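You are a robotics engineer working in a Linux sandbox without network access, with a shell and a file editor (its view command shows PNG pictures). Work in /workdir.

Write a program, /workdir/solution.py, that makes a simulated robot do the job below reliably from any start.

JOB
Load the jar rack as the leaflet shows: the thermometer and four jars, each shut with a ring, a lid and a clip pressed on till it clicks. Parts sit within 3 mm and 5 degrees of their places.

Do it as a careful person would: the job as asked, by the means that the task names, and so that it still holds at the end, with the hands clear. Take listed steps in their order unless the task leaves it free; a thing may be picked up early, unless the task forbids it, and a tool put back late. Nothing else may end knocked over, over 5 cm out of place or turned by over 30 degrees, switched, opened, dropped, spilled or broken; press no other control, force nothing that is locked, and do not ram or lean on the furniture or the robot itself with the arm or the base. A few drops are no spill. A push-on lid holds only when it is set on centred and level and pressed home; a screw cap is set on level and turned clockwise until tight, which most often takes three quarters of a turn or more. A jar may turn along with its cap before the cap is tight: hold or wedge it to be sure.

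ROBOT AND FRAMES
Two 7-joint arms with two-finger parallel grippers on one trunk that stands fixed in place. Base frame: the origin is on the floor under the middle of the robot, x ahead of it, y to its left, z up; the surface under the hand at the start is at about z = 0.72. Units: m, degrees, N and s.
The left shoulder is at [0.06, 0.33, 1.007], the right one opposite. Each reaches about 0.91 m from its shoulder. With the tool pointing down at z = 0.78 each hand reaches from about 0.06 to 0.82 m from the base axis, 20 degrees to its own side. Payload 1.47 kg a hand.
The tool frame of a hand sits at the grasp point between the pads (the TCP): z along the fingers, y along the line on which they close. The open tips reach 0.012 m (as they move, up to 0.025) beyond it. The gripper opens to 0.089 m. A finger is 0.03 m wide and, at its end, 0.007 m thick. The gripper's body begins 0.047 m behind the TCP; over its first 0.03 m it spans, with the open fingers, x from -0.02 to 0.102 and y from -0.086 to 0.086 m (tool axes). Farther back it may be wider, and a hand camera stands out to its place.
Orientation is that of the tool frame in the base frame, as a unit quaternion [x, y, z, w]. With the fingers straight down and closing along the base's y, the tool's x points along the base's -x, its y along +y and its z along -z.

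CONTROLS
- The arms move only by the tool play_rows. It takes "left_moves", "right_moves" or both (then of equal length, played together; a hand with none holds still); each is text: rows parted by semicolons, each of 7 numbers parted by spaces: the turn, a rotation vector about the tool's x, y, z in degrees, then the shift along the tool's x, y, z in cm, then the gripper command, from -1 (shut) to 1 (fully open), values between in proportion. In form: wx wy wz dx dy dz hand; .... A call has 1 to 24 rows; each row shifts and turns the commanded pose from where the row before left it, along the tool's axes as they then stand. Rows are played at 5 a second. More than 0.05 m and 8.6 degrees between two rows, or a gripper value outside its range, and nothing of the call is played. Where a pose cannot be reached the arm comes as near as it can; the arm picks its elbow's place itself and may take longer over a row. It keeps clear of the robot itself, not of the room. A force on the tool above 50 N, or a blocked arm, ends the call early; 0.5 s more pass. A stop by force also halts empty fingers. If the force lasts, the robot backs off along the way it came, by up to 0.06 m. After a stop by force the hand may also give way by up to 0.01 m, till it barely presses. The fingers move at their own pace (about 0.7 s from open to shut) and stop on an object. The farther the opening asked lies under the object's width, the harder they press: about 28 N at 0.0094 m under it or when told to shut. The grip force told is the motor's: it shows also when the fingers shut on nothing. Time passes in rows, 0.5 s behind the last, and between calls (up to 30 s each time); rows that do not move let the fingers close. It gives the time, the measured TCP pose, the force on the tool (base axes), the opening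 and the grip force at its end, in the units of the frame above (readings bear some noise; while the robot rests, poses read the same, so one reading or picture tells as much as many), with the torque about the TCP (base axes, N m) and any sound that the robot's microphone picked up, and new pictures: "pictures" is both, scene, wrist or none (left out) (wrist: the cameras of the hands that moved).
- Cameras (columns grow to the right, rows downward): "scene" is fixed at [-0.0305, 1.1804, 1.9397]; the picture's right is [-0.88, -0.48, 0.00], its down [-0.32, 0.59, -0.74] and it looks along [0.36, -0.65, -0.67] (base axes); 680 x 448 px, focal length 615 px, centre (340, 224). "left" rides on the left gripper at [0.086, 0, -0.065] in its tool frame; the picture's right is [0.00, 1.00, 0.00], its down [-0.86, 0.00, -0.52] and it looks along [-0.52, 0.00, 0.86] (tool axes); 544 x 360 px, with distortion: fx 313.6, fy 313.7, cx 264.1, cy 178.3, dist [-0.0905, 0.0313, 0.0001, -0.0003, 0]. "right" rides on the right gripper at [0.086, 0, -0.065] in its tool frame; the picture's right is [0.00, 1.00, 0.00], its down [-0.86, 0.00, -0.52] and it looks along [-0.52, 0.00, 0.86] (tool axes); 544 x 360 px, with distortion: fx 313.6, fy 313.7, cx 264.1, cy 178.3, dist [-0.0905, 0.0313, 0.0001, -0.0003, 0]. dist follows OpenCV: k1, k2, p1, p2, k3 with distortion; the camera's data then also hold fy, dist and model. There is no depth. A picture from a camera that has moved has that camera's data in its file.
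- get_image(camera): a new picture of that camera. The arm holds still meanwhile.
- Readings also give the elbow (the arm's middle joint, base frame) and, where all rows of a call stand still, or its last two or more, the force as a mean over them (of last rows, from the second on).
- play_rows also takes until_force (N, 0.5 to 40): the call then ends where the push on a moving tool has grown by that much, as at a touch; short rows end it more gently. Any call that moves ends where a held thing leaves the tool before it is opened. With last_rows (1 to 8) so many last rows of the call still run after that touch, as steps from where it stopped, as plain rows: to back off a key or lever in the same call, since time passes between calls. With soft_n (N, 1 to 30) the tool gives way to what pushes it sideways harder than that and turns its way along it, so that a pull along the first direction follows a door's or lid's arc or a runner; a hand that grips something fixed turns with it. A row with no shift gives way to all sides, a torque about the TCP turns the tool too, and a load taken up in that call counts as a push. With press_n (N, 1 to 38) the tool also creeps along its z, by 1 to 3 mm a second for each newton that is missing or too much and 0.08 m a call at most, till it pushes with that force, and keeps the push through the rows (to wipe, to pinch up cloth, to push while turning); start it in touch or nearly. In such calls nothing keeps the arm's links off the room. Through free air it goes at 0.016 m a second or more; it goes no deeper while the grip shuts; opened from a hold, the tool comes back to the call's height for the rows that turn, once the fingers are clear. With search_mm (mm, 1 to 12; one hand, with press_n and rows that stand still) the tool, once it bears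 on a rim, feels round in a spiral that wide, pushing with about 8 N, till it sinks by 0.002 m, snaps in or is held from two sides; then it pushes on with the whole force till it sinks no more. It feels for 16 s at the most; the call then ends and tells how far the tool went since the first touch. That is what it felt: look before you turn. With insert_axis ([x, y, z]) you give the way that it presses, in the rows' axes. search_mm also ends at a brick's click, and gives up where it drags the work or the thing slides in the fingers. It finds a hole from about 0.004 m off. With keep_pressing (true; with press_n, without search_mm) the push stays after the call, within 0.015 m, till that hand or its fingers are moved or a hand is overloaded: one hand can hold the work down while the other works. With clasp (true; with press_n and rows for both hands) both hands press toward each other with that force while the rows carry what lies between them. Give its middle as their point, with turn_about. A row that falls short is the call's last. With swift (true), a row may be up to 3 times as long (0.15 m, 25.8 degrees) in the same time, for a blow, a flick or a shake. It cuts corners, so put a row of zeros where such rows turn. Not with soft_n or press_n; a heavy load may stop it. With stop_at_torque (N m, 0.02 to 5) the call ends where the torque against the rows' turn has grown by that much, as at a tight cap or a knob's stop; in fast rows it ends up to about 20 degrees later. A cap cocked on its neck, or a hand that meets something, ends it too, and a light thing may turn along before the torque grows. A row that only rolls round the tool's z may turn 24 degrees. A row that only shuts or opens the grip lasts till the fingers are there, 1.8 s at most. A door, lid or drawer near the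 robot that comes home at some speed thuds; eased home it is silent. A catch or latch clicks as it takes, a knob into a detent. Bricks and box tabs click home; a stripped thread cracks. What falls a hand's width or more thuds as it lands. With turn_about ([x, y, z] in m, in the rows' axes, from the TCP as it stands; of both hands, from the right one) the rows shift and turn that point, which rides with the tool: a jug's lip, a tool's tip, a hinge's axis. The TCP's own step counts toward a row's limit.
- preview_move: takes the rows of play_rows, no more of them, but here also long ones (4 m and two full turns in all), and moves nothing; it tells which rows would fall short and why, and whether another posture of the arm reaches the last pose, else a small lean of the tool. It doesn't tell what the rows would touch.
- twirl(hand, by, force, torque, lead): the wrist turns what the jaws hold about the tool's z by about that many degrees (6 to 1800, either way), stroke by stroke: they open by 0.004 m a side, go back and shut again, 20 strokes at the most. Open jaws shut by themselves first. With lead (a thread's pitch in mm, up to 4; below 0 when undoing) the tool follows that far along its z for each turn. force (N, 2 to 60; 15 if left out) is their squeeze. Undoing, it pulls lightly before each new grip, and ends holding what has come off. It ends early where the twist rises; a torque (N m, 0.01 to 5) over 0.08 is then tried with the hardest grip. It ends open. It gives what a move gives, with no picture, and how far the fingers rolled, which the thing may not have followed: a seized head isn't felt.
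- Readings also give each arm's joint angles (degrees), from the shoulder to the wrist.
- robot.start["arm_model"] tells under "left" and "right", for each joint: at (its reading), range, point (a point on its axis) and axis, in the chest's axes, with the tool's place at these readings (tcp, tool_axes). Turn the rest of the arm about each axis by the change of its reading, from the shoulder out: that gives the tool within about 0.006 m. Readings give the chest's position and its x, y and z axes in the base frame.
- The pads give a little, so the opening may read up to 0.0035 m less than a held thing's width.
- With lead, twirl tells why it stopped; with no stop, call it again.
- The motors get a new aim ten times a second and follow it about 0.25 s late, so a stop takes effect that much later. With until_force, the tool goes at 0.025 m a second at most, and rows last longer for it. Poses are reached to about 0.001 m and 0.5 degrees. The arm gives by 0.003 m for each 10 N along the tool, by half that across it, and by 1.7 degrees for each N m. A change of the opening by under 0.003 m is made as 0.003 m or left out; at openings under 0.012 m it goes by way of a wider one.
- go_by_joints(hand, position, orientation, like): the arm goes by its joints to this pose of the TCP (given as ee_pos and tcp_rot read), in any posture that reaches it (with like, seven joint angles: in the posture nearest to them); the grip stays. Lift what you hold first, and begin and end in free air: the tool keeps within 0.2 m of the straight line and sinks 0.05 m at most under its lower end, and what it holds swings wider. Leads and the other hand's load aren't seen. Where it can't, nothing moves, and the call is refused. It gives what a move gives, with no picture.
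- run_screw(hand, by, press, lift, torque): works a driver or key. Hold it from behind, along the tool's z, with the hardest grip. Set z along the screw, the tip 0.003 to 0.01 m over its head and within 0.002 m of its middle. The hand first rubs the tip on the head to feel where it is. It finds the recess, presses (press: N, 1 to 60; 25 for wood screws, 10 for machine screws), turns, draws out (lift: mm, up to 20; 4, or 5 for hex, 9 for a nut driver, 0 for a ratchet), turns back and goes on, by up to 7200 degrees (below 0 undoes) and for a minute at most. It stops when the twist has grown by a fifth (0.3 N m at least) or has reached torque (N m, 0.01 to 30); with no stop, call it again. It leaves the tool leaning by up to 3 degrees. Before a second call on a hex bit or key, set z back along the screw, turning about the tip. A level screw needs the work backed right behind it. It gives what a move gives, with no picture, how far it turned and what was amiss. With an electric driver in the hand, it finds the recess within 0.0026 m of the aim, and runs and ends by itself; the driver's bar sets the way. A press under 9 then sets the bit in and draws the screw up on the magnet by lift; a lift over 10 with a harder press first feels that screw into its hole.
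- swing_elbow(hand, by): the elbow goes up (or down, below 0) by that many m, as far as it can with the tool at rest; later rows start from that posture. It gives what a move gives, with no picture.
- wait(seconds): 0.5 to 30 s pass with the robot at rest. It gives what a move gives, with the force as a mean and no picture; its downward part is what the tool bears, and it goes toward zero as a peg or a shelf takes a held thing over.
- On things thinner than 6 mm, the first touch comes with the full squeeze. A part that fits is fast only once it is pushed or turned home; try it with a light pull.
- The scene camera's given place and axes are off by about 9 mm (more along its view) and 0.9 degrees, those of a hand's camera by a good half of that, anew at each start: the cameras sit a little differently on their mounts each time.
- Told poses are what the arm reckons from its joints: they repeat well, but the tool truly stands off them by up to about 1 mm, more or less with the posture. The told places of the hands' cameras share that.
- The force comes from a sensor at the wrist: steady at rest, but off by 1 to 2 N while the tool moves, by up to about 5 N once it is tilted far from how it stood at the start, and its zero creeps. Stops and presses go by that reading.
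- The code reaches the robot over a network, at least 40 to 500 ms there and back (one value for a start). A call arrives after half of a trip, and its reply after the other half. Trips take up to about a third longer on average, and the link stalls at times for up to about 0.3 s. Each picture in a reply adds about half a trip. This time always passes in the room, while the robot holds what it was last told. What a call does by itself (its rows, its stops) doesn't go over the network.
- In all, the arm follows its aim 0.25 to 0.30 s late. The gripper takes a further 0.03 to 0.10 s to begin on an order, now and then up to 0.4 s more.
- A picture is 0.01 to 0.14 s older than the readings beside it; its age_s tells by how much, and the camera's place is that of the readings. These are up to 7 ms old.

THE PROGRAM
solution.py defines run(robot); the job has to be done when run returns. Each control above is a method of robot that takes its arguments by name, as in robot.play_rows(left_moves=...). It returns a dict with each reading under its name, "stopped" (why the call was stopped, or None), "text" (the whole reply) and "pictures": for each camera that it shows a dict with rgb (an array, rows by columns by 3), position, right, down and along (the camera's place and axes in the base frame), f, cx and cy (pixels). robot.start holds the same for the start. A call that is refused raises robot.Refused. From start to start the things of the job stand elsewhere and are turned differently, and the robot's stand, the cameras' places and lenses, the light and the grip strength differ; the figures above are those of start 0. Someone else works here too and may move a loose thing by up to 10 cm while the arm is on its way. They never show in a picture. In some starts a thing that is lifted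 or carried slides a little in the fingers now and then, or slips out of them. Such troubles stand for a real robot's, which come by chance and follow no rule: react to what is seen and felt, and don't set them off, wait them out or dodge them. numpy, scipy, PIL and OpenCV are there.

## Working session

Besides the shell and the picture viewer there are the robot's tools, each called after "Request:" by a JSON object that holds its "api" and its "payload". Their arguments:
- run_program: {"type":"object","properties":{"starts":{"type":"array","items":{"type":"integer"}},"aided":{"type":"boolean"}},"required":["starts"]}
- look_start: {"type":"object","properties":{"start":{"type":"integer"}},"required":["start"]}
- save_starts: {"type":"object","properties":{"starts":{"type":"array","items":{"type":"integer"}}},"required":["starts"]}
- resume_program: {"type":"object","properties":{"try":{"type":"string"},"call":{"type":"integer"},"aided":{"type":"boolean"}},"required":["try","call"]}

Start 0 reads:
t: 0.0
left_ee_pos: [0.4371, 0.1525, 1.0405]
left_tcp_rot: [0.0, 1.0, 0.0, 0.001]
left_ft_force: [0.0, 0.0, 0.0]
left_ft_torque: [0.0, 0.0, 0.0]
left_finger_gap: 0.0887
left_grip_force: 0.1
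left_joint angles: [40.1, -12.5, -13.4, 117.7, -3.0, 74.5, -152.2]
left_elbow: [0.0581, 0.3481, 1.3039]
right_ee_pos: [0.4211, -0.1914, 1.0592]
right_tcp_rot: [0.0, 1.0, 0.001, 0.001]
right_ft_force: [0.0, 0.0, 0.0]
right_ft_torque: [0.0, 0.0, 0.0]
right_finger_gap: 0.0887
right_grip_force: 0.0
right_joint angles: [81.8, -29.8, -47.7, 119.1, -21.8, 82.5, -138.8]
right_elbow: [0.0821, -0.4501, 1.2791]
chest position: [-0.0001, 0.0, 1.0071]
chest axes: [[1.0, -0.0002, 0.0], [0.0002, 1.0, 0.0], [0.0, 0.0, 1.0]]
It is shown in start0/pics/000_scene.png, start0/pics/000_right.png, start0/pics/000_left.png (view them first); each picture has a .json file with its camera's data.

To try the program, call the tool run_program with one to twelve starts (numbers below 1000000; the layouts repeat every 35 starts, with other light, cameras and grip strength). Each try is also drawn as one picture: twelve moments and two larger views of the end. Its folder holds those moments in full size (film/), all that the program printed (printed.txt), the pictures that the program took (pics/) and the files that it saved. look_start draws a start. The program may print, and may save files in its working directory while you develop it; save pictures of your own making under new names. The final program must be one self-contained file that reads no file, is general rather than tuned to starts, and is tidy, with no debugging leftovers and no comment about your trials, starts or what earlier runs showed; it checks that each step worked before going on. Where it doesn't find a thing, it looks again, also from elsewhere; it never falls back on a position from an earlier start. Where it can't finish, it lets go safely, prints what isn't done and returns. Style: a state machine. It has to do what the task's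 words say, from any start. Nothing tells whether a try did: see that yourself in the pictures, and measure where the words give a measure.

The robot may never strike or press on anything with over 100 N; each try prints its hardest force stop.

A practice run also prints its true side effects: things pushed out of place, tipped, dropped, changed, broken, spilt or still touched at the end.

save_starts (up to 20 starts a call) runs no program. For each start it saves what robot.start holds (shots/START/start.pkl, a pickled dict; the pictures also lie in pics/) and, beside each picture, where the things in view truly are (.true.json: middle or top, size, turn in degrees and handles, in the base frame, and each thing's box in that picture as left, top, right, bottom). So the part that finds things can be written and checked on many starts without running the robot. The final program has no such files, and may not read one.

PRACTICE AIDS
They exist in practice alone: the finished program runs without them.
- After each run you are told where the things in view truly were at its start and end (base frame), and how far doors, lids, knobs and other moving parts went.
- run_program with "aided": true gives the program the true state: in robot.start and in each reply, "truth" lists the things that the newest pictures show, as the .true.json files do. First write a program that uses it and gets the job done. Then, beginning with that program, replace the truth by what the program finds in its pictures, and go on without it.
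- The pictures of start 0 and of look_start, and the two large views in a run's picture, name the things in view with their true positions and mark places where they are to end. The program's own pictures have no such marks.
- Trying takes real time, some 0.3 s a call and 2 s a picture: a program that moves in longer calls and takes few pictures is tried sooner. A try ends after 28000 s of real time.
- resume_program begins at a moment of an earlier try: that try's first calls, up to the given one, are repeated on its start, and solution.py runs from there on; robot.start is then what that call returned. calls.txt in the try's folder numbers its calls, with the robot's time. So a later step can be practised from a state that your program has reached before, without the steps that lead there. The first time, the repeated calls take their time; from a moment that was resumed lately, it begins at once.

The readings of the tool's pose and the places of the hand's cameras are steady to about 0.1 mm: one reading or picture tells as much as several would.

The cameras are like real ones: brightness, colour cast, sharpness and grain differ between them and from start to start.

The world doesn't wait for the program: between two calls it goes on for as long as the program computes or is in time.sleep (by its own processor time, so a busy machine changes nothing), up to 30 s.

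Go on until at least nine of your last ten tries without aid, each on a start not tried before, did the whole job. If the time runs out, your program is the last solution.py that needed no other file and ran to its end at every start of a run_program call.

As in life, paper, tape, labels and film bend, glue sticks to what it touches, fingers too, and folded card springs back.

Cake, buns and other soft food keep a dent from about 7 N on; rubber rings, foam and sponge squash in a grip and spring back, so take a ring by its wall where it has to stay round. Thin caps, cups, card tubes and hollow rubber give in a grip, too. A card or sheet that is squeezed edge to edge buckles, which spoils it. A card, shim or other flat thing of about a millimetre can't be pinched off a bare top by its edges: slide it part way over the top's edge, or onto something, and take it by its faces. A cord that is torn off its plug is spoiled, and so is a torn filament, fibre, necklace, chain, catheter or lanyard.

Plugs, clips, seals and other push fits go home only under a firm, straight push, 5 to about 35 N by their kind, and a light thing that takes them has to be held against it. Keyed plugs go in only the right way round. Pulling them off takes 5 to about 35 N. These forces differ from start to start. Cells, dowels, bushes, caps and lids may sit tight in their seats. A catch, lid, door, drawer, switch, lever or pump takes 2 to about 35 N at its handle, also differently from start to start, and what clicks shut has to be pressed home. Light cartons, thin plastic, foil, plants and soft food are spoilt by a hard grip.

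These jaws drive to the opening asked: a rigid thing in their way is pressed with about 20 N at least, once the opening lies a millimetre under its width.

```bash
cd /workdir; ls -laR . | head -50; cat start0/pics/*.json; nproc; free -g; python3 -c "import numpy, scipy, cv2, PIL; print(numpy.__version__, scipy.__version__, cv2.__version__, PIL.__version__)"; pip list 2>/dev/null
```

```text
.:
total 16
drwxr-xr-x  4 agent agent 4096 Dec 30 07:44 .
drwxr-xr-x 22 root  root  4096 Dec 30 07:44 ..
drwxr-xr-x  2 agent agent 4096 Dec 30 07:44 pics
drwxr-xr-x  3 agent agent 4096 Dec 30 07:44 start0

./pics:
total 8
drwxr-xr-x 2 agent agent 4096 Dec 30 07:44 .
drwxr-xr-x 4 agent agent 4096 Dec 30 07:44 ..

./start0:
total 12
drwxr-xr-x 3 agent agent 4096 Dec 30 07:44 .
drwxr-xr-x 4 agent agent 4096 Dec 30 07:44 ..
drwxr-xr-x 2 agent agent 4096 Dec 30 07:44 pics

./start0/pics:
total 1060
drwxr-xr-x 2 agent agent   4096 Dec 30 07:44 .
drwxr-xr-x 3 agent agent   4096 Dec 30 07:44 ..
-rw-r--r-- 1 agent agent    275 Jan  1  1970 000_left.json
-rw-r--r-- 1 agent agent 294545 Jan  1  1970 000_left.png
-rw-r--r-- 1 agent agent    274 Jan  1  1970 000_right.json
-rw-r--r-- 1 agent agent 278118 Jan  1  1970 000_right.png
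-rw-r--r-- 1 agent agent    200 Jan  1  1970 000_scene.json
-rw-r--r-- 1 agent agent 489511 Jan  1  1970 000_scene.png
{"position": [0.3505, 0.1522, 1.1045], "right": [0.0013, 1.0, -0.0002], "down": [0.8551, -0.001, 0.5184], "along": [0.5184, -0.0009, -0.8551], "f": 313.6, "cx": 264.1, "cy": 178.3, "fy": 313.7, "dist": [-0.0905, 0.0313, 0.0001, -0.0003, 0], "model": "radial", "age_s": 0.037}{"position": [0.3352, -0.1905, 1.1236], "right": [0.001, 1.0, 0.0021], "down": [0.8552, -0.0019, 0.5183], "along": [0.5183, 0.0013, -0.8552], "f": 313.6, "cx": 264.1, "cy": 178.3, "fy": 313.7, "dist": [-0.0905, 0.0313, 0.0001, -0.0003, 0], "model": "radial", "age_s": 0.049}{"position": [-0.0305, 1.1804, 1.9397], "right": [-0.8775, -0.4796, 0.0], "down": [-0.3206, 0.5865, -0.7438], "along": [0.3567, -0.6526, -0.6685], "f": 615.4, "cx": 340.0, "cy": 224.0, "age_s": 0.062}2
               total        used        free      shared  buff/cache   available
Mem:               3           0           3           0           0           3
Swap:              0           0           0
2.3.5 1.16.1 4.12.0 12.3.0
```

View /workdir/start0/pics/000_scene.png

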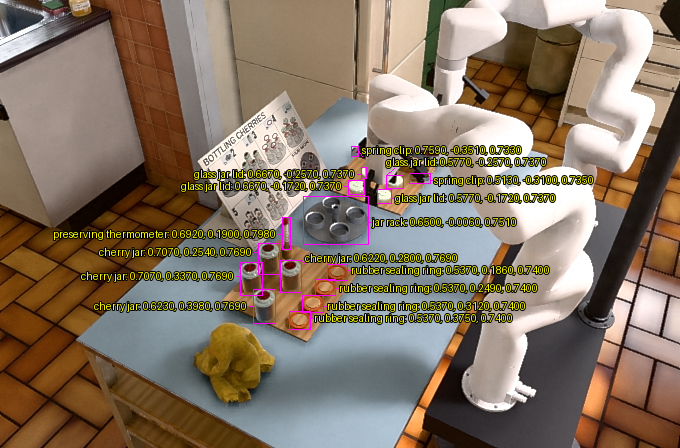

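View /workdir/start0/pics/000_right.png

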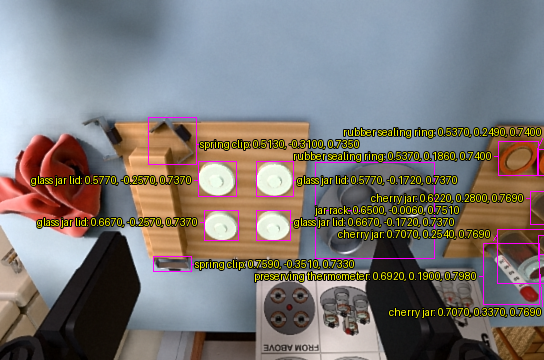

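View /workdir/start0/pics/000_left.png

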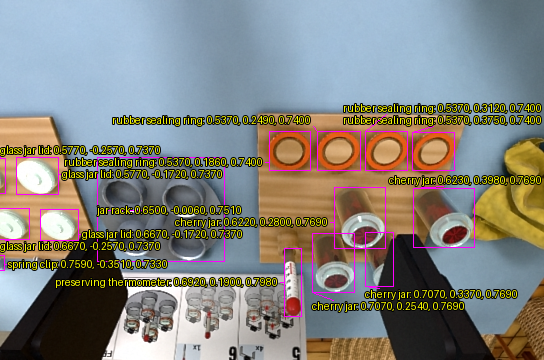

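Request:
{"api": "save_starts", "payload": {"starts": [0,1,2,3,4,5,6,7,8,9,10,11,12,13,14,15,16,17,18,19]}}

```text
shots/0: start.pkl, pics/000_scene.true.json, pics/000_right.true.json, pics/000_left.true.json
shots/1: start.pkl, pics/000_scene.true.json, pics/000_right.true.json, pics/000_left.true.json
shots/2: start.pkl, pics/000_scene.true.json, pics/000_right.true.json, pics/000_left.true.json
shots/3: start.pkl, pics/000_scene.true.json, pics/000_right.true.json, pics/000_left.true.json
shots/4: start.pkl, pics/000_scene.true.json, pics/000_right.true.json, pics/000_left.true.json
shots/5: start.pkl, pics/000_scene.true.json, pics/000_right.true.json, pics/000_left.true.json
shots/6: start.pkl, pics/000_scene.true.json, pics/000_right.true.json, pics/000_left.true.json
shots/7: start.pkl, pics/000_scene.true.json, pics/000_right.true.json, pics/000_left.true.json
shots/8: start.pkl, pics/000_scene.true.json, pics/000_right.true.json, pics/000_left.true.json
shots/9: start.pkl, pics/000_scene.true.json, pics/000_right.true.json, pics/000_left.true.json
shots/10: start.pkl, pics/000_scene.true.json, pics/000_right.true.json, pics/000_left.true.json
shots/11: start.pkl, pics/000_scene.true.json, pics/000_right.true.json, pics/000_left.true.json
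shots/12: start.pkl, pics/000_scene.true.json, pics/000_right.true.json, pics/000_left.true.json
shots/13: start.pkl, pics/000_scene.true.json, pics/000_right.true.json, pics/000_left.true.json
shots/14: start.pkl, pics/000_scene.true.json, pics/000_right.true.json, pics/000_left.true.json
shots/15: start.pkl, pics/000_scene.true.json, pics/000_right.true.json, pics/000_left.true.json
shots/16: start.pkl, pics/000_scene.true.json, pics/000_right.true.json, pics/000_left.true.json
shots/17: start.pkl, pics/000_scene.true.json, pics/000_right.true.json, pics/000_left.true.json
shots/18: start.pkl, pics/000_scene.true.json, pics/000_right.true.json, pics/000_left.true.json
shots/19: start.pkl, pics/000_scene.true.json, pics/000_right.true.json, pics/000_left.true.json
```

Request:
{"api": "look_start", "payload": {"start": 1}}

```text
t: 0.0
left_ee_pos: [0.4791, 0.2359, 1.0055]
left_tcp_rot: [0.0, 1.0, 0.0, 0.001]
left_ft_force: [0.0, 0.0, 0.0]
left_ft_torque: [0.0, 0.0, 0.0]
left_finger_gap: 0.0888
left_grip_force: 0.1
left_joint angles: [90.9, -28.2, -66.5, 119.0, -26.8, 74.8, -145.2]
left_elbow: [0.11, 0.4489, 1.2749]
right_ee_pos: [0.4229, -0.1873, 1.0369]
right_tcp_rot: [0.001, 1.0, 0.0, 0.0]
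right_ft_force: [0.0, 0.0, 0.0]
right_ft_torque: [0.0, 0.0, 0.0]
right_finger_gap: 0.0888
right_grip_force: 0.1
right_joint angles: [81.2, -28.6, -48.5, 122.1, -21.4, 78.5, -139.1]
right_elbow: [0.082, -0.4439, 1.2811]
chest position: [-0.0001, 0.0001, 1.007]
chest axes: [[1.0, -0.0002, 0.0], [0.0002, 1.0, 0.0], [0.0, 0.0, 1.0]]
pictures: runs/002_start1/pics/000_scene.png, runs/002_start1/pics/000_right.png, runs/002_start1/pics/000_left.png
```

```bash
cd /workdir; ls -R shots/0 runs; cat shots/0/pics/*.true.json; python3 -c "
import pickle
s=pickle.load(open('shots/0/start.pkl','rb'))
for k,v in s.items():
    if k=='pictures':
        for c,p in v.items(): print(c,{a:(b.shape if a=='rgb' else b) for a,b in p.items()})
    else: print(k,repr(v))
"
```

```text
runs:
002_start1

runs/002_start1:
pics

runs/002_start1/pics:
000_left.json
000_left.png
000_right.json
000_right.png
000_scene.json
000_scene.png

shots/0:
pics
start.pkl

shots/0/pics:
000_left.json
000_left.png
000_left.true.json
000_right.json
000_right.png
000_right.true.json
000_scene.json
000_scene.png
000_scene.true.json
{"time_s": 0.0, "things": [{"name": "jar rack", "centre": [0.65, -0.006, 0.751], "size": [0.194, 0.194, 0.062], "yaw": -94.0, "tilt": 0, "foot_top_z": [0.72, 0.782], "box": [97, 157, 224, 261]}, {"name": "cherry jar", "centre": [0.623, 0.398, 0.769], "size": [0.054, 0.054, 0.08], "yaw": -139.0, "tilt": 0, "foot_top_z": [0.729, 0.809], "box": [413, 188, 474, 247]}, {"name": "rubber sealing ring", "centre": [0.537, 0.375, 0.74], "size": [0.054, 0.054, 0.003], "yaw": -90.0, "tilt": 0, "foot_top_z": [0.739, 0.742], "box": [412, 132, 454, 170]}, {"name": "glass jar lid", "centre": [0.577, -0.172, 0.737], "size": [0.054, 0.054, 0.016], "yaw": -90.0, "tilt": 0, "foot_top_z": [0.729, 0.745], "box":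 [16, 157, 58, 194]}, {"name": "cherry jar", "centre": [0.622, 0.28, 0.769], "size": [0.054, 0.054, 0.08], "yaw": -90.0, "tilt": 0, "foot_top_z": [0.729, 0.809], "box": [334, 187, 385, 248]}, {"name": "rubber sealing ring", "centre": [0.537, 0.312, 0.74], "size": [0.054, 0.054, 0.003], "yaw": -90.0, "tilt": 0, "foot_top_z": [0.739, 0.742], "box": [365, 131, 407, 170]}, {"name": "glass jar lid", "centre": [0.577, -0.257, 0.737], "size": [0.054, 0.054, 0.016], "yaw": -90.0, "tilt": 0, "foot_top_z": [0.729, 0.745], "box": [-20, 158, 5, 193]}, {"name": "cherry jar", "centre": [0.707, 0.337, 0.769], "size": [0.054, 0.054, 0.08], "yaw": 170.0, "tilt": 0, "foot_top_z": [0.729, 0.809], "box": [365, 232, 393, 286]}, {"name": "rubber sealing ring", "centre": [0.537, 0.249, 0.74], "size": [0.054, 0.054, 0.003], "yaw": -90.0, "tilt": 0, "foot_top_z": [0.739, 0.742], "box": [317, 131, 360, 170]}, {"name": "glass jar lid", "centre": [0.667, -0.172, 0.737], "size": [0.054, 0.054, 0.016], "yaw": -90.0, "tilt": 0, "foot_top_z": [0.729, 0.745], "box": [40, 209, 78, 240]}, {"name": "cherry jar", "centre": [0.707, 0.254, 0.769], "size": [0.054, 0.054, 0.08], "yaw": -111.0, "tilt": 0, "foot_top_z": [0.729, 0.809], "box": [312, 233, 354, 292]}, {"name": "rubber sealing ring", "centre": [0.537, 0.186, 0.74], "size": [0.054, 0.054, 0.003], "yaw": -90.0, "tilt": 0, "foot_top_z": [0.739, 0.742], "box": [269, 131, 310, 170]}, {"name": "glass jar lid", "centre": [0.667, -0.257, 0.737], "size": [0.054, 0.054, 0.016], "yaw": -90.0, "tilt": 0, "foot_top_z": [0.729, 0.745], "box": [-11, 208, 29, 239]}, {"name": "preserving thermometer", "centre": [0.692, 0.19, 0.798], "size": [0.018, 0.018, 0.138], "yaw": -90.0, "tilt": 0, "foot_top_z": [0.729, 0.867], "box": [284, 248, 301, 316]}, {"name": "spring clip",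 "centre": [0.513, -0.31, 0.735], "size": [0.061, 0.012, 0.042], "yaw": -145.0, "tilt": 90, "foot_top_z": [0.729, 0.741]}, {"name": "spring clip", "centre": [0.759, -0.351, 0.733], "size": [0.061, 0.012, 0.042], "yaw": 88.0, "tilt": 110, "foot_top_z": [0.72, 0.746], "box": [-19, 255, 4, 270]}]}{"time_s": 0.0, "things": [{"name": "jar rack", "centre": [0.65, -0.006, 0.751], "size": [0.194, 0.194, 0.062], "yaw": -94.0, "tilt": 0, "foot_top_z": [0.72, 0.782], "box": [315, 162, 434, 258]}, {"name": "cherry jar", "centre": [0.623, 0.398, 0.769], "size": [0.054, 0.054, 0.08], "yaw": -139.0, "tilt": 0, "foot_top_z": [0.729, 0.809]}, {"name": "rubber sealing ring", "centre": [0.537, 0.375, 0.74], "size": [0.054, 0.054, 0.003], "yaw": -90.0, "tilt": 0, "foot_top_z": [0.739, 0.742]}, {"name": "glass jar lid", "centre": [0.577, -0.172, 0.737], "size": [0.054, 0.054, 0.016], "yaw": -90.0, "tilt": 0, "foot_top_z": [0.729, 0.745], "box": [256, 161, 293, 196]}, {"name": "cherry jar", "centre": [0.622, 0.28, 0.769], "size": [0.054, 0.054, 0.08], "yaw": -90.0, "tilt": 0, "foot_top_z": [0.729, 0.809], "box": [530, 191, 548, 224]}, {"name": "rubber sealing ring", "centre": [0.537, 0.312, 0.74], "size": [0.054, 0.054, 0.003], "yaw": -90.0, "tilt": 0, "foot_top_z": [0.739, 0.742]}, {"name": "glass jar lid", "centre": [0.577, -0.257, 0.737], "size": [0.054, 0.054, 0.016], "yaw": -90.0, "tilt": 0, "foot_top_z": [0.729, 0.745], "box": [198, 161, 236, 196]}, {"name": "cherry jar", "centre": [0.707, 0.337, 0.769], "size": [0.054, 0.054, 0.08], "yaw": 170.0, "tilt": 0, "foot_top_z": [0.729, 0.809], "box": [538, 235, 547, 254]}, {"name": "rubber sealing ring", "centre": [0.537, 0.249, 0.74], "size": [0.054, 0.054, 0.003], "yaw": -90.0, "tilt": 0, "foot_top_z": [0.739, 0.742], "box": [537, 149, 548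, 175]}, {"name": "glass jar lid", "centre": [0.667, -0.172, 0.737], "size": [0.054, 0.054, 0.016], "yaw": -90.0, "tilt": 0, "foot_top_z": [0.729, 0.745], "box": [256, 210, 290, 240]}, {"name": "cherry jar", "centre": [0.707, 0.254, 0.769], "size": [0.054, 0.054, 0.08], "yaw": -111.0, "tilt": 0, "foot_top_z": [0.729, 0.809], "box": [497, 229, 547, 283]}, {"name": "rubber sealing ring", "centre": [0.537, 0.186, 0.74], "size": [0.054, 0.054, 0.003], "yaw": -90.0, "tilt": 0, "foot_top_z": [0.739, 0.742], "box": [498, 141, 538, 175]}, {"name": "glass jar lid", "centre": [0.667, -0.257, 0.737], "size": [0.054, 0.054, 0.016], "yaw": -90.0, "tilt": 0, "foot_top_z": [0.729, 0.745], "box": [204, 210, 238, 240]}, {"name": "preserving thermometer", "centre": [0.692, 0.19, 0.798], "size": [0.018, 0.018, 0.138], "yaw": -90.0, "tilt": 0, "foot_top_z": [0.729, 0.867], "box": [483, 243, 539, 304]}, {"name": "spring clip", "centre": [0.513, -0.31, 0.735], "size": [0.061, 0.012, 0.042], "yaw": -145.0, "tilt": 90, "foot_top_z": [0.729, 0.741], "box": [148, 117, 196, 164]}, {"name": "spring clip", "centre": [0.759, -0.351, 0.733], "size": [0.061, 0.012, 0.042], "yaw": 88.0, "tilt": 110, "foot_top_z": [0.72, 0.746], "box": [153, 256, 191, 271]}]}{"time_s": 0.0, "things": [{"name": "jar rack", "centre": [0.65, -0.006, 0.751], "size": [0.194, 0.194, 0.062], "yaw": -94.0, "tilt": 0, "foot_top_z": [0.72, 0.782], "box": [303, 196, 368, 244]}, {"name": "cherry jar", "centre": [0.623, 0.398, 0.769], "size": [0.054, 0.054, 0.08], "yaw": -139.0, "tilt": 0, "foot_top_z": [0.729, 0.809], "box": [253, 289, 275, 323]}, {"name": "rubber sealing ring", "centre": [0.537, 0.375, 0.74], "size": [0.054, 0.054, 0.003], "yaw": -90.0, "tilt": 0, "foot_top_z": [0.739, 0.742], "box": [289, 311, 310, 329]}, {"name":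 "glass jar lid", "centre": [0.577, -0.172, 0.737], "size": [0.054, 0.054, 0.016], "yaw": -90.0, "tilt": 0, "foot_top_z": [0.729, 0.745], "box": [377, 189, 391, 203]}, {"name": "cherry jar", "centre": [0.622, 0.28, 0.769], "size": [0.054, 0.054, 0.08], "yaw": -90.0, "tilt": 0, "foot_top_z": [0.729, 0.809], "box": [280, 260, 301, 292]}, {"name": "rubber sealing ring", "centre": [0.537, 0.312, 0.74], "size": [0.054, 0.054, 0.003], "yaw": -90.0, "tilt": 0, "foot_top_z": [0.739, 0.742], "box": [302, 295, 323, 312]}, {"name": "glass jar lid", "centre": [0.577, -0.257, 0.737], "size": [0.054, 0.054, 0.016], "yaw": -90.0, "tilt": 0, "foot_top_z": [0.729, 0.745], "box": [386, 175, 403, 188]}, {"name": "cherry jar", "centre": [0.707, 0.337, 0.769], "size": [0.054, 0.054, 0.08], "yaw": 170.0, "tilt": 0, "foot_top_z": [0.729, 0.809], "box": [240, 262, 262, 295]}, {"name": "rubber sealing ring", "centre": [0.537, 0.249, 0.74], "size": [0.054, 0.054, 0.003], "yaw": -90.0, "tilt": 0, "foot_top_z": [0.739, 0.742], "box": [315, 279, 335, 295]}, {"name": "glass jar lid", "centre": [0.667, -0.172, 0.737], "size": [0.054, 0.054, 0.016], "yaw": -90.0, "tilt": 0, "foot_top_z": [0.729, 0.745], "box": [348, 180, 364, 194]}, {"name": "cherry jar", "centre": [0.707, 0.254, 0.769], "size": [0.054, 0.054, 0.08], "yaw": -111.0, "tilt": 0, "foot_top_z": [0.729, 0.809], "box": [258, 243, 279, 274]}, {"name": "rubber sealing ring", "centre": [0.537, 0.186, 0.74], "size": [0.054, 0.054, 0.003], "yaw": -90.0, "tilt": 0, "foot_top_z": [0.739, 0.742], "box": [327, 264, 347, 280]}, {"name": "glass jar lid", "centre": [0.667, -0.257, 0.737], "size": [0.054, 0.054, 0.016], "yaw": -90.0, "tilt": 0, "foot_top_z": [0.729, 0.745], "box": [361, 167, 366, 178]}, {"name": "preserving thermometer", "centre": [0.692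, 0.19, 0.798], "size": [0.018, 0.018, 0.138], "yaw": -90.0, "tilt": 0, "foot_top_z": [0.729, 0.867], "box": [282, 217, 290, 249]}, {"name": "spring clip", "centre": [0.513, -0.31, 0.735], "size": [0.061, 0.012, 0.042], "yaw": -145.0, "tilt": 90, "foot_top_z": [0.729, 0.741], "box": [409, 173, 430, 183]}, {"name": "spring clip", "centre": [0.759, -0.351, 0.733], "size": [0.061, 0.012, 0.042], "yaw": 88.0, "tilt": 110, "foot_top_z": [0.72, 0.746], "box": [351, 146, 358, 156]}]}stopped None
text 't: 0.0\nleft_ee_pos: [0.4371, 0.1525, 1.0405]\nleft_tcp_rot: [0.0, 1.0, 0.0, 0.001]\nleft_ft_force: [0.0, 0.0, 0.0]\nleft_ft_torque: [0.0, 0.0, 0.0]\nleft_finger_gap: 0.0887\nleft_grip_force: 0.1\nleft_joint angles: [40.1, -12.5, -13.4, 117.7, -3.0, 74.5, -152.2]\nleft_elbow: [0.0581, 0.3481, 1.3039]\nright_ee_pos: [0.4211, -0.1914, 1.0592]\nright_tcp_rot: [0.0, 1.0, 0.001, 0.001]\nright_ft_force: [0.0, 0.0, 0.0]\nright_ft_torque: [0.0, 0.0, 0.0]\nright_finger_gap: 0.0887\nright_grip_force: 0.0\nright_joint angles: [81.8, -29.8, -47.7, 119.1, -21.8, 82.5, -138.8]\nright_elbow: [0.0821, -0.4501, 1.2791]\nchest position: [-0.0001, 0.0, 1.0071]\nchest axes: [[1.0, -0.0002, 0.0], [0.0002, 1.0, 0.0], [0.0, 0.0, 1.0]]'
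t 0.0
left_ee_pos [0.4371, 0.1525, 1.0405]
left_tcp_rot [0.0, 1.0, 0.0, 0.001]
left_ft_force [0.0, 0.0, 0.0]
left_ft_torque [0.0, 0.0, 0.0]
left_finger_gap 0.0887
left_grip_force 0.1
left_joint angles [40.1, -12.5, -13.4, 117.7, -3.0, 74.5, -152.2]
left_elbow [0.0581, 0.3481, 1.3039]
right_ee_pos [0.4211, -0.1914, 1.0592]
right_tcp_rot [0.0, 1.0, 0.001, 0.001]
right_ft_force [0.0, 0.0, 0.0]
right_ft_torque [0.0, 0.0, 0.0]
right_finger_gap 0.0887
right_grip_force 0.0
right_joint angles [81.8, -29.8, -47.7, 119.1, -21.8, 82.5, -138.8]
right_elbow [0.0821, -0.4501, 1.2791]
chest position [-0.0001, 0.0, 1.0071]
chest axes [[1.0, -0.0002, 0.0], [0.0002, 1.0, 0.0], [0.0, 0.0, 1.0]]
scene {'position': array([-0.0305,  1.1804,  1.9397]), 'right': array([-0.8775, -0.4796,  0.    ]), 'down': array([-0.3206,  0.5865, -0.7438]), 'along': array([ 0.3567, -0.6526, -0.6685]), 'f': 615.4, 'cx': 340.0, 'cy': 224.0, 'age_s': 0.062, 'rgb': (448, 680, 3)}
right {'position': array([ 0.3352, -0.1905,  1.1236]), 'right': array([0.001 , 1.    , 0.0021]), 'down': array([ 0.8552, -0.0019,  0.5183]), 'along': array([ 0.5183,  0.0013, -0.8552]), 'f': 313.6, 'cx': 264.1, 'cy': 178.3, 'fy': 313.7, 'dist': array([-0.0905,  0.0313,  0.0001, -0.0003,  0.    ]), 'model': 'radial', 'age_s': 0.049, 'rgb': (360, 544, 3)}
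left {'position': array([0.3505, 0.1522, 1.1045]), 'right': array([ 1.3e-03,  1.0e+00, -2.0e-04]), 'down': array([ 0.8551, -0.001 ,  0.5184]), 'along': array([ 0.5184, -0.0009, -0.8551]), 'f': 313.6, 'cx': 264.1, 'cy': 178.3, 'fy': 313.7, 'dist': array([-0.0905,  0.0313,  0.0001, -0.0003,  0.    ]), 'model': 'radial', 'age_s': 0.037, 'rgb': (360, 544, 3)}
arm_model {'left': {'at': [40.13, -12.5, -13.43, 117.67, -2.99, 74.45, -152.22], 'range': [[-175.0, 175.0], [-116.0, 118.0], [-175.0, 175.0], [-3.0, 181.0], [-175.0, 175.0], [-95.0, 178.0], [-175.0, 175.0]], 'point': [[0.06, 0.33, 0.0], [0.06, 0.33, 0.0], [0.0115, 0.3709, 0.2861], [0.0575, 0.3481, 0.2971], [0.3696, 0.188, 0.2803], [0.3696, 0.188, 0.2803], [0.4369, 0.1525, 0.1833]], 'axis': [[0.0, 0.0, -1.0], [0.6446, 0.7645, 0.0], [0.1655, -0.1395, -0.9763], [0.4536, 0.8898, -0.0503], [-0.8524, 0.4496, 0.267], [0.4665, 0.8845, -0.0001], [-0.001, 0.0006, 1.0]], 'slides': [False, False, False, False, False, False, False], 'tcp': [0.4371, 0.1524, 0.0336], 'tool_axes': [[-1.0, 0.0005, -0.001], [0.0005, 1.0, -0.0006], [0.001, -0.0006, -1.0]]}, 'right': {'at': [81.82, -29.85, -47.69, 119.08, -21.76, 82.49, -138.84], 'range': [[-175.0, 175.0], [-116.0, 118.0], [-175.0, 175.0], [-3.0, 181.0], [-175.0, 175.0], [-95.0, 178.0], [-175.0, 175.0]], 'point': [[0.06, -0.33, 0.0], [0.06, -0.33, 0.0], [0.0392, -0.4743, 0.2541], [0.082, -0.4495, 0.2717], [0.3637, -0.2416, 0.299], [0.3637, -0.2416, 0.299], [0.421, -0.1914, 0.2021]], 'axis': [[0.0, 0.0, 1.0], [-0.9898, 0.1423, 0.0], [-0.0708, -0.4926, 0.8674], [-0.5751, 0.7307, 0.368], [0.7467, 0.6526, -0.1288], [-0.658, 0.753, 0.0003], [0.0012, 0.0015, -1.0]], 'slides': [False, False, False, False, False, False, False], 'tcp': [0.4212, -0.1912, 0.0523], 'tool_axes': [[-1.0, 0.0002, -0.0012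], [0.0002, 1.0, 0.0015], [0.0012, 0.0015, -1.0]]}}
```

View /workdir/runs/002_start1/pics/000_scene.png

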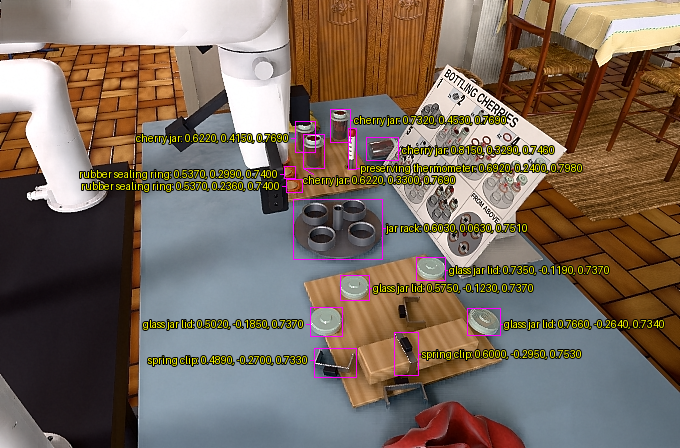

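Request:
{"api": "save_starts", "payload": {"starts": [20,21,22,23,24,25,26,27,28,29,30,31,32,33,34,35,36,37,38,39]}}

```text
shots/20: start.pkl, pics/000_scene.true.json, pics/000_right.true.json, pics/000_left.true.json
shots/21: start.pkl, pics/000_scene.true.json, pics/000_right.true.json, pics/000_left.true.json
shots/22: start.pkl, pics/000_scene.true.json, pics/000_right.true.json, pics/000_left.true.json
shots/23: start.pkl, pics/000_scene.true.json, pics/000_right.true.json, pics/000_left.true.json
shots/24: start.pkl, pics/000_scene.true.json, pics/000_right.true.json, pics/000_left.true.json
shots/25: start.pkl, pics/000_scene.true.json, pics/000_right.true.json, pics/000_left.true.json
shots/26: start.pkl, pics/000_scene.true.json, pics/000_right.true.json, pics/000_left.true.json
shots/27: start.pkl, pics/000_scene.true.json, pics/000_right.true.json, pics/000_left.true.json
shots/28: start.pkl, pics/000_scene.true.json, pics/000_right.true.json, pics/000_left.true.json
shots/29: start.pkl, pics/000_scene.true.json, pics/000_right.true.json, pics/000_left.true.json
shots/30: start.pkl, pics/000_scene.true.json, pics/000_right.true.json, pics/000_left.true.json
shots/31: start.pkl, pics/000_scene.true.json, pics/000_right.true.json, pics/000_left.true.json
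shots/32: start.pkl, pics/000_scene.true.json, pics/000_right.true.json, pics/000_left.true.json
shots/33: start.pkl, pics/000_scene.true.json, pics/000_right.true.json, pics/000_left.true.json
shots/34: start.pkl, pics/000_scene.true.json, pics/000_right.true.json, pics/000_left.true.json
shots/35: start.pkl, pics/000_scene.true.json, pics/000_right.true.json, pics/000_left.true.json
shots/36: start.pkl, pics/000_scene.true.json, pics/000_right.true.json, pics/000_left.true.json
shots/37: start.pkl, pics/000_scene.true.json, pics/000_right.true.json, pics/000_left.true.json
shots/38: start.pkl, pics/000_scene.true.json, pics/000_right.true.json, pics/000_left.true.json
shots/39: start.pkl, pics/000_scene.true.json, pics/000_right.true.json, pics/000_left.true.json
```

```bash
cd /workdir; mkdir -p dev out; cat > dev/truths.py <<'E'
import json,glob,sys,pickle
import numpy as np
def things(s):
    out=[]
    for c in ['scene','left','right']:
        for t in json.load(open(f'/workdir/shots/{s}/pics/000_{c}.true.json'))['things']:
            if not any(o['name']==t['name'] and o['centre']==t['centre'] for o in out): out.append(t)
    return out
if __name__=='__main__':
    for s in map(int,sys.argv[1:]):
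        st=pickle.load(open(f'/workdir/shots/{s}/start.pkl','rb'))
        print('== start',s,st['left_ee_pos'],st['right_ee_pos'],st['pictures']['scene']['position'])
        for t in sorted(things(s),key=lambda t:t['name']):
            print('  ',t['name'][:14].ljust(14),t['centre'],t['yaw'],t['tilt'],t['foot_top_z'],{k:v for k,v in t.items() if k not in('name','centre','yaw','tilt','foot_top_z','box','size')} or '', t['size'] if s<3 else '')
E
python3 dev/truths.py 1 2 3 4 5
```

```text
== start 1 [0.4791, 0.2359, 1.0055] [0.4229, -0.1873, 1.0369] [ 0.3602 -0.6926  1.3672]
   cherry jar     [0.622, 0.415, 0.769] -90.0 0 [0.729, 0.809]  [0.054, 0.054, 0.08]
   cherry jar     [0.622, 0.33, 0.769] -90.0 0 [0.729, 0.809]  [0.054, 0.054, 0.08]
   cherry jar     [0.732, 0.453, 0.769] -142.0 0 [0.729, 0.809]  [0.054, 0.054, 0.08]
   cherry jar     [0.815, 0.329, 0.746] -76.0 87 [0.713, 0.779]  [0.054, 0.054, 0.08]
   glass jar lid  [0.575, -0.123, 0.737] -89.0 0 [0.729, 0.745]  [0.054, 0.054, 0.016]
   glass jar lid  [0.502, -0.185, 0.737] -62.0 0 [0.729, 0.745]  [0.054, 0.054, 0.016]
   glass jar lid  [0.735, -0.119, 0.737] 106.0 0 [0.729, 0.745]  [0.054, 0.054, 0.016]
   glass jar lid  [0.766, -0.264, 0.734] -8.0 14 [0.719, 0.749]  [0.054, 0.054, 0.016]
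   jar rack       [0.603, 0.063, 0.751] -7.0 0 [0.72, 0.782]  [0.194, 0.194, 0.062]
   preserving the [0.692, 0.24, 0.798] -90.0 0 [0.729, 0.867]  [0.018, 0.018, 0.138]
   rubber sealing [0.537, 0.425, 0.74] -90.0 0 [0.739, 0.742]  [0.054, 0.054, 0.003]
   rubber sealing [0.537, 0.362, 0.74] -90.0 0 [0.739, 0.742]  [0.054, 0.054, 0.003]
   rubber sealing [0.537, 0.299, 0.74] -90.0 0 [0.739, 0.742]  [0.054, 0.054, 0.003]
   rubber sealing [0.537, 0.236, 0.74] -90.0 0 [0.739, 0.742]  [0.054, 0.054, 0.003]
   spring clip    [0.489, -0.27, 0.733] -36.0 90 [0.72, 0.745]  [0.061, 0.012, 0.042]
   spring clip    [0.6, -0.295, 0.753] -89.0 0 [0.732, 0.774]  [0.061, 0.012, 0.042]
== start 2 [0.4465, 0.1209, 1.0077] [0.4596, -0.279, 0.9685] [0.2042 0.9144 1.6978]
   cherry jar     [0.622, 0.315, 0.769] -90.0 0 [0.729, 0.809]  [0.054, 0.054, 0.08]
   cherry jar     [0.627, 0.147, 0.769] 95.0 0 [0.729, 0.809]  [0.054, 0.054, 0.08]
   cherry jar     [0.703, 0.346, 0.769] 131.0 0 [0.729, 0.809]  [0.054, 0.054, 0.08]
   cherry jar     [0.707, 0.23, 0.769] -90.0 0 [0.729, 0.809]  [0.054, 0.054, 0.08]
   glass jar lid  [0.546, -0.216, 0.737] 169.0 0 [0.729, 0.745]  [0.054, 0.054, 0.016]
   glass jar lid  [0.503, -0.3, 0.737] -88.0 0 [0.729, 0.745]  [0.054, 0.054, 0.016]
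   glass jar lid  [0.711, -0.214, 0.737] 78.0 0 [0.729, 0.745]  [0.054, 0.054, 0.016]
   glass jar lid  [0.751, -0.432, 0.735] 172.0 15 [0.718, 0.751]  [0.054, 0.054, 0.016]
   jar rack       [0.645, -0.053, 0.751] 95.0 0 [0.72, 0.782]  [0.194, 0.194, 0.062]
   preserving the [0.692, 0.14, 0.798] -90.0 0 [0.729, 0.867]  [0.018, 0.018, 0.138]
   rubber sealing [0.537, 0.325, 0.74] -90.0 0 [0.739, 0.742]  [0.054, 0.054, 0.003]
   rubber sealing [0.537, 0.262, 0.74] -90.0 0 [0.739, 0.742]  [0.054, 0.054, 0.003]
   rubber sealing [0.537, 0.199, 0.74] -90.0 0 [0.739, 0.742]  [0.054, 0.054, 0.003]
   rubber sealing [0.537, 0.136, 0.74] -90.0 0 [0.739, 0.742]  [0.054, 0.054, 0.003]
   spring clip    [0.486, -0.401, 0.733] -122.0 105 [0.717, 0.75]  [0.061, 0.012, 0.042]
   spring clip    [0.658, -0.461, 0.73] -10.0 100 [0.718, 0.743]  [0.061, 0.012, 0.042]
== start 3 [0.4244, 0.1844, 1.0592] [0.6166, -0.2477, 0.9845] [0.25   0.6655 1.4332]
   cherry jar     [0.672, 0.365, 0.769] -90.0 0 [0.729, 0.809]  
   cherry jar     [0.672, 0.28, 0.769] -90.0 0 [0.729, 0.809]  
   cherry jar     [0.757, 0.365, 0.769] -90.0 0 [0.729, 0.809]  
   cherry jar     [0.757, 0.28, 0.769] -90.0 0 [0.729, 0.809]  
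   glass jar lid  [0.606, -0.16, 0.737] 134.0 0 [0.729, 0.745]  
   glass jar lid  [0.609, -0.274, 0.737] -27.0 0 [0.729, 0.745]  
   glass jar lid  [0.768, -0.166, 0.737] 100.0 0 [0.729, 0.745]  
   glass jar lid  [0.808, -0.372, 0.735] 129.0 17 [0.717, 0.754]  
   jar rack       [0.699, 0.001, 0.751] -89.0 0 [0.72, 0.782]  
   preserving the [0.742, 0.19, 0.798] -90.0 0 [0.729, 0.867]  
   rubber sealing [0.587, 0.375, 0.74] -90.0 0 [0.739, 0.742]  
   rubber sealing [0.587, 0.312, 0.74] -90.0 0 [0.739, 0.742]  
   rubber sealing [0.587, 0.249, 0.74] -90.0 0 [0.739, 0.742]  
   rubber sealing [0.587, 0.186, 0.74] -90.0 0 [0.739, 0.742]  
   spring clip    [0.515, -0.354, 0.726] 65.0 90 [0.72, 0.732]  
   spring clip    [0.705, -0.226, 0.735] -92.0 90 [0.729, 0.741]  
== start 4 [0.4286, 0.1759, 1.0382] [0.4119, -0.2113, 1.032] [ 0.3516 -0.8419  1.3445]
   cherry jar     [0.622, 0.315, 0.769] -90.0 0 [0.729, 0.809]  
   cherry jar     [0.622, 0.23, 0.769] -90.0 0 [0.729, 0.809]  
   cherry jar     [0.748, 0.316, 0.769] -100.0 0 [0.729, 0.809]  
   cherry jar     [0.707, 0.23, 0.769] -90.0 0 [0.729, 0.809]  
   glass jar lid  [0.527, -0.214, 0.737] -138.0 0 [0.729, 0.745]  
   glass jar lid  [0.448, -0.33, 0.728] -6.0 0 [0.72, 0.736]  
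   glass jar lid  [0.667, -0.222, 0.737] -90.0 0 [0.729, 0.745]  
   glass jar lid  [0.667, -0.307, 0.737] -90.0 0 [0.729, 0.745]  
   jar rack       [0.651, -0.036, 0.751] -83.0 0 [0.72, 0.782]  
   preserving the [0.692, 0.14, 0.798] -90.0 0 [0.729, 0.867]  
   rubber sealing [0.537, 0.325, 0.74] -90.0 0 [0.739, 0.742]  
   rubber sealing [0.537, 0.262, 0.74] -90.0 0 [0.739, 0.742]  
   rubber sealing [0.537, 0.199, 0.74] -90.0 0 [0.739, 0.742]  
   rubber sealing [0.537, 0.136, 0.74] -90.0 0 [0.739, 0.742]  
   spring clip    [0.55, -0.395, 0.753] -90.0 0 [0.732, 0.774]  
   spring clip    [0.766, -0.396, 0.732] -5.0 90 [0.72, 0.745]  
== start 5 [0.4377, 0.1509, 1.0537] [0.4315, -0.167, 1.0361] [0.1422 0.8843 1.6758]
   cherry jar     [0.683, 0.357, 0.769] -91.0 0 [0.729, 0.809]  
   cherry jar     [0.681, 0.238, 0.769] 122.0 0 [0.729, 0.809]  
   cherry jar     [0.768, 0.355, 0.769] -91.0 0 [0.729, 0.809]  
   cherry jar     [0.766, 0.27, 0.769] -91.0 0 [0.729, 0.809]  
   glass jar lid  [0.669, -0.161, 0.737] -99.0 0 [0.729, 0.745]  
   glass jar lid  [0.595, -0.268, 0.737] -94.0 0 [0.729, 0.745]  
   glass jar lid  [0.756, -0.172, 0.737] 34.0 0 [0.729, 0.745]  
   glass jar lid  [0.81, -0.296, 0.735] 79.0 16 [0.719, 0.751]  
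   jar rack       [0.684, 0.005, 0.751] -81.0 0 [0.72, 0.782]  
   preserving the [0.749, 0.18, 0.798] -91.0 0 [0.729, 0.867]  
   rubber sealing [0.598, 0.369, 0.74] -91.0 0 [0.739, 0.742]  
   rubber sealing [0.597, 0.306, 0.74] -91.0 0 [0.739, 0.742]  
   rubber sealing [0.595, 0.243, 0.74] -91.0 0 [0.739, 0.742]  
   rubber sealing [0.593, 0.18, 0.74] -91.0 0 [0.739, 0.742]  
   spring clip    [0.523, -0.335, 0.731] -174.0 90 [0.72, 0.743]  
   spring clip    [0.591, -0.426, 0.726] 8.0 90 [0.72, 0.732]  
```

```bash
cd /workdir; cat > dev/sheet.py <<'E'
import sys,cv2,numpy as np
def sheet(paths,out,cols=2,scale=1.0,labels=None):
    ims=[]
    for i,p in enumerate(paths):
        im=cv2.imread(p) if isinstance(p,str) else p
        if scale!=1: im=cv2.resize(im,None,fx=scale,fy=scale,interpolation=cv2.INTER_CUBIC if scale>1 else cv2.INTER_AREA)
        im=im.copy()
        cv2.putText(im,str(labels[i]) if labels else (p[-28:] if isinstance(p,str) else str(i)),(4,16),0,0.55,(0,255,255),2)
        ims.append(im)
    h=max(i.shape[0] for i in ims);w=max(i.shape[1] for i in ims)
    rows=(len(ims)+cols-1)//cols
    S=np.zeros((rows*h,cols*w,3),np.uint8)
    for i,im in enumerate(ims):
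        S[i//cols*h:i//cols*h+im.shape[0],i%cols*w:i%cols*w+im.shape[1]]=im
    cv2.imwrite(out,S)
if __name__=='__main__':
    sheet(sys.argv[4:],sys.argv[1],int(sys.argv[2]),float(sys.argv[3]))
E
python3 dev/sheet.py out/a.png 3 1 shots/{0,1,2,3,4,5,6,7,8}/pics/000_scene.png
python3 dev/sheet.py out/b.png 3 1 shots/{0,1,2,3,4,5,6,7,8}/pics/000_right.png
python3 - <<'E'
import sys; sys.path.insert(0,'dev')
from truths import things
for s in range(35):
    T=things(s)
    f=lambda n:[t for t in T if n in t['name']]
    print(s,'rack',[(t['centre'][:2],t['yaw']) for t in f('rack')],'n',[len(f(n)) for n in('cherry','lid','ring ','rubber','clip','thermo')],'jar tilt',[t['tilt'] for t in f('cherry')],'lid',[t['tilt'] for t in f('lid')],'ring',[t['tilt'] for t in f('rubber')],'clip',[t['tilt'] for t in f('clip')],'th',[t['tilt'] for t in f('thermo')], set(t['name'] for t in T)-{'cherry jar','glass jar lid','jar rack','preserving thermometer','rubber sealing ring','spring clip'})
E
```

```text
0 rack [([0.65, -0.006], -94.0)] n [4, 4, 2, 4, 2, 1] jar tilt [0, 0, 0, 0] lid [0, 0, 0, 0] ring [0, 0, 0, 0] clip [90, 110] th [0] set()
1 rack [([0.603, 0.063], -7.0)] n [4, 4, 2, 4, 2, 1] jar tilt [0, 0, 0, 87] lid [0, 0, 0, 14] ring [0, 0, 0, 0] clip [90, 0] th [0] set()
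2 rack [([0.645, -0.053], 95.0)] n [4, 4, 2, 4, 2, 1] jar tilt [0, 0, 0, 0] lid [0, 0, 0, 15] ring [0, 0, 0, 0] clip [105, 100] th [0] set()
3 rack [([0.699, 0.001], -89.0)] n [4, 4, 2, 4, 2, 1] jar tilt [0, 0, 0, 0] lid [0, 0, 0, 17] ring [0, 0, 0, 0] clip [90, 90] th [0] set()
4 rack [([0.651, -0.036], -83.0)] n [4, 4, 2, 4, 2, 1] jar tilt [0, 0, 0, 0] lid [0, 0, 0, 0] ring [0, 0, 0, 0] clip [0, 90] th [0] set()
5 rack [([0.684, 0.005], -81.0)] n [4, 4, 2, 4, 2, 1] jar tilt [0, 0, 0, 0] lid [0, 0, 0, 16] ring [0, 0, 0, 0] clip [90, 90] th [0] set()
6 rack [([0.629, 0.068], -84.0)] n [4, 4, 2, 4, 2, 1] jar tilt [0, 0, 0, 0] lid [0, 0, 0, 0] ring [0, 0, 0, 0] clip [90, 0] th [0] set()
7 rack [([0.748, -0.057], -87.0)] n [4, 4, 2, 4, 2, 1] jar tilt [0, 0, 0, 0] lid [0, 0, 0, 17] ring [0, 0, 0, 0] clip [73, 90] th [0] set()
8 rack [([0.645, 0.074], -94.0)] n [4, 4, 2, 4, 2, 1] jar tilt [0, 0, 0, 87] lid [0, 0, 0, 0] ring [0, 0, 0, 0] clip [90, 145] th [0] set()
9 rack [([0.581, 0.067], -179.0)] n [4, 4, 2, 4, 2, 1] jar tilt [0, 0, 0, 0] lid [0, 0, 0, 0] ring [0, 0, 0, 0] clip [90, 90] th [0] set()
10 rack [([0.679, 0.111], -95.0)] n [4, 4, 2, 4, 2, 1] jar tilt [0, 0, 0, 0] lid [0, 19, 0, 0] ring [0, 0, 0, 0] clip [90, 93] th [0] set()
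11 rack [([0.603, 0.127], -88.0)] n [4, 4, 2, 4, 2, 1] jar tilt [0, 0, 87, 0] lid [0, 19, 0, 0] ring [0, 0, 0, 0] clip [90, 90] th [0] set()
12 rack [([0.617, 0.003], -83.0)] n [4, 4, 2, 4, 2, 1] jar tilt [0, 0, 0, 87] lid [0, 0, 0, 0] ring [0, 0, 0, 0] clip [110, 0] th [0] set()
13 rack [([0.659, 0.069], -85.0)] n [4, 4, 2, 4, 2, 1] jar tilt [0, 0, 0, 0] lid [0, 0, 0, 13] ring [0, 0, 0, 0] clip [96, 90] th [0] set()
14 rack [([0.534, 0.055], -99.0)] n [4, 4, 2, 4, 2, 1] jar tilt [0, 0, 0, 0] lid [0, 0, 0, 0] ring [0, 0, 0, 0] clip [90, 107] th [0] set()
15 rack [([0.708, 0.062], -94.0)] n [4, 4, 2, 4, 2, 1] jar tilt [0, 0, 0, 0] lid [0, 0, 0, 0] ring [0, 0, 0, 0] clip [0, 90] th [0] set()
16 rack [([0.694, 0.092], -91.0)] n [4, 4, 2, 4, 2, 1] jar tilt [0, 0, 0, 0] lid [0, 0, 0, 0] ring [0, 0, 0, 0] clip [111, 0] th [0] set()
17 rack [([0.661, 0.127], -93.0)] n [4, 4, 2, 4, 2, 1] jar tilt [0, 0, 0, 87] lid [0, 0, 0, 12] ring [0, 0, 0, 0] clip [0, 90] th [0] set()
18 rack [([0.626, 0.004], 6.0)] n [4, 4, 2, 4, 2, 1] jar tilt [0, 0, 87, 0] lid [0, 12, 0, 0] ring [0, 0, 0, 0] clip [105, 90] th [0] set()
19 rack [([0.697, 0.056], 89.0)] n [4, 4, 2, 4, 2, 1] jar tilt [0, 0, 0, 0] lid [0, 0, 0, 0] ring [0, 0, 0, 0] clip [119, 109] th [0] set()
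20 rack [([0.546, 0.051], 172.0)] n [4, 4, 2, 4, 2, 1] jar tilt [0, 0, 0, 0] lid [0, 14, 0, 11] ring [0, 0, 0, 0] clip [0, 90] th [0] set()
21 rack [([0.622, 0.048], -96.0)] n [4, 4, 2, 4, 2, 1] jar tilt [0, 0, 0, 0] lid [0, 13, 0, 0] ring [0, 0, 0, 0] clip [0, 90] th [0] set()
22 rack [([0.544, -0.046], -6.0)] n [4, 4, 2, 4, 2, 1] jar tilt [0, 0, 0, 87] lid [0, 16, 0, 0] ring [0, 0, 0, 0] clip [90, 90] th [0] set()
23 rack [([0.72, 0.1], -88.0)] n [4, 4, 2, 4, 2, 1] jar tilt [0, 0, 0, 0] lid [0, 0, 0, 11] ring [0, 0, 0, 0] clip [90, 94] th [0] set()
24 rack [([0.697, -0.064], 94.0)] n [4, 4, 2, 4, 2, 1] jar tilt [0, 0, 0, 0] lid [0, 0, 0, 17] ring [0, 0, 0, 0] clip [90, 88] th [0] set()
25 rack [([0.629, 0.159], -80.0)] n [4, 4, 2, 4, 2, 1] jar tilt [0, 0, 0, 87] lid [0, 0, 0, 0] ring [0, 0, 0, 0] clip [90, 108] th [0] set()
26 rack [([0.635, 0.062], -83.0)] n [4, 4, 2, 4, 2, 1] jar tilt [0, 0, 0, 0] lid [0, 16, 0, 0] ring [0, 0, 0, 0] clip [90, 124] th [0] set()
27 rack [([0.587, 0.061], -171.0)] n [4, 4, 2, 4, 2, 1] jar tilt [0, 0, 0, 0] lid [0, 0, 0, 15] ring [0, 0, 0, 0] clip [90, 113] th [0] set()
28 rack [([0.661, 0.02], -93.0)] n [4, 4, 2, 4, 2, 1] jar tilt [0, 0, 0, 0] lid [0, 0, 0, 0] ring [0, 0, 0, 0] clip [90, 90] th [0] set()
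29 rack [([0.64, 0.053], -86.0)] n [4, 4, 2, 4, 2, 1] jar tilt [0, 0, 0, 0] lid [0, 0, 0, 0] ring [0, 0, 0, 0] clip [12, 90] th [0] set()
30 rack [([0.671, -0.073], 94.0)] n [4, 4, 2, 4, 2, 1] jar tilt [0, 0, 0, 0] lid [0, 0, 0, 11] ring [0, 0, 0, 0] clip [90, 90] th [0] set()
31 rack [([0.584, 0.06], -102.0)] n [4, 4, 2, 4, 2, 1] jar tilt [0, 0, 87, 0] lid [0, 0, 0, 0] ring [0, 0, 0, 0] clip [90, 90] th [0] set()
32 rack [([0.618, 0.079], -89.0)] n [4, 4, 2, 4, 2, 1] jar tilt [0, 0, 0, 0] lid [0, 0, 0, 15] ring [0, 0, 0, 0] clip [90, 72] th [0] set()
33 rack [([0.653, 0.121], -93.0)] n [4, 4, 2, 4, 2, 1] jar tilt [0, 0, 0, 0] lid [0, 12, 0, 0] ring [0, 0, 0, 0] clip [90, 90] th [0] set()
34 rack [([0.601, 0.163], 12.0)] n [4, 4, 2, 4, 2, 1] jar tilt [0, 0, 0, 0] lid [0, 0, 0, 0] ring [0, 0, 0, 0] clip [90, 0] th [0] set()
```

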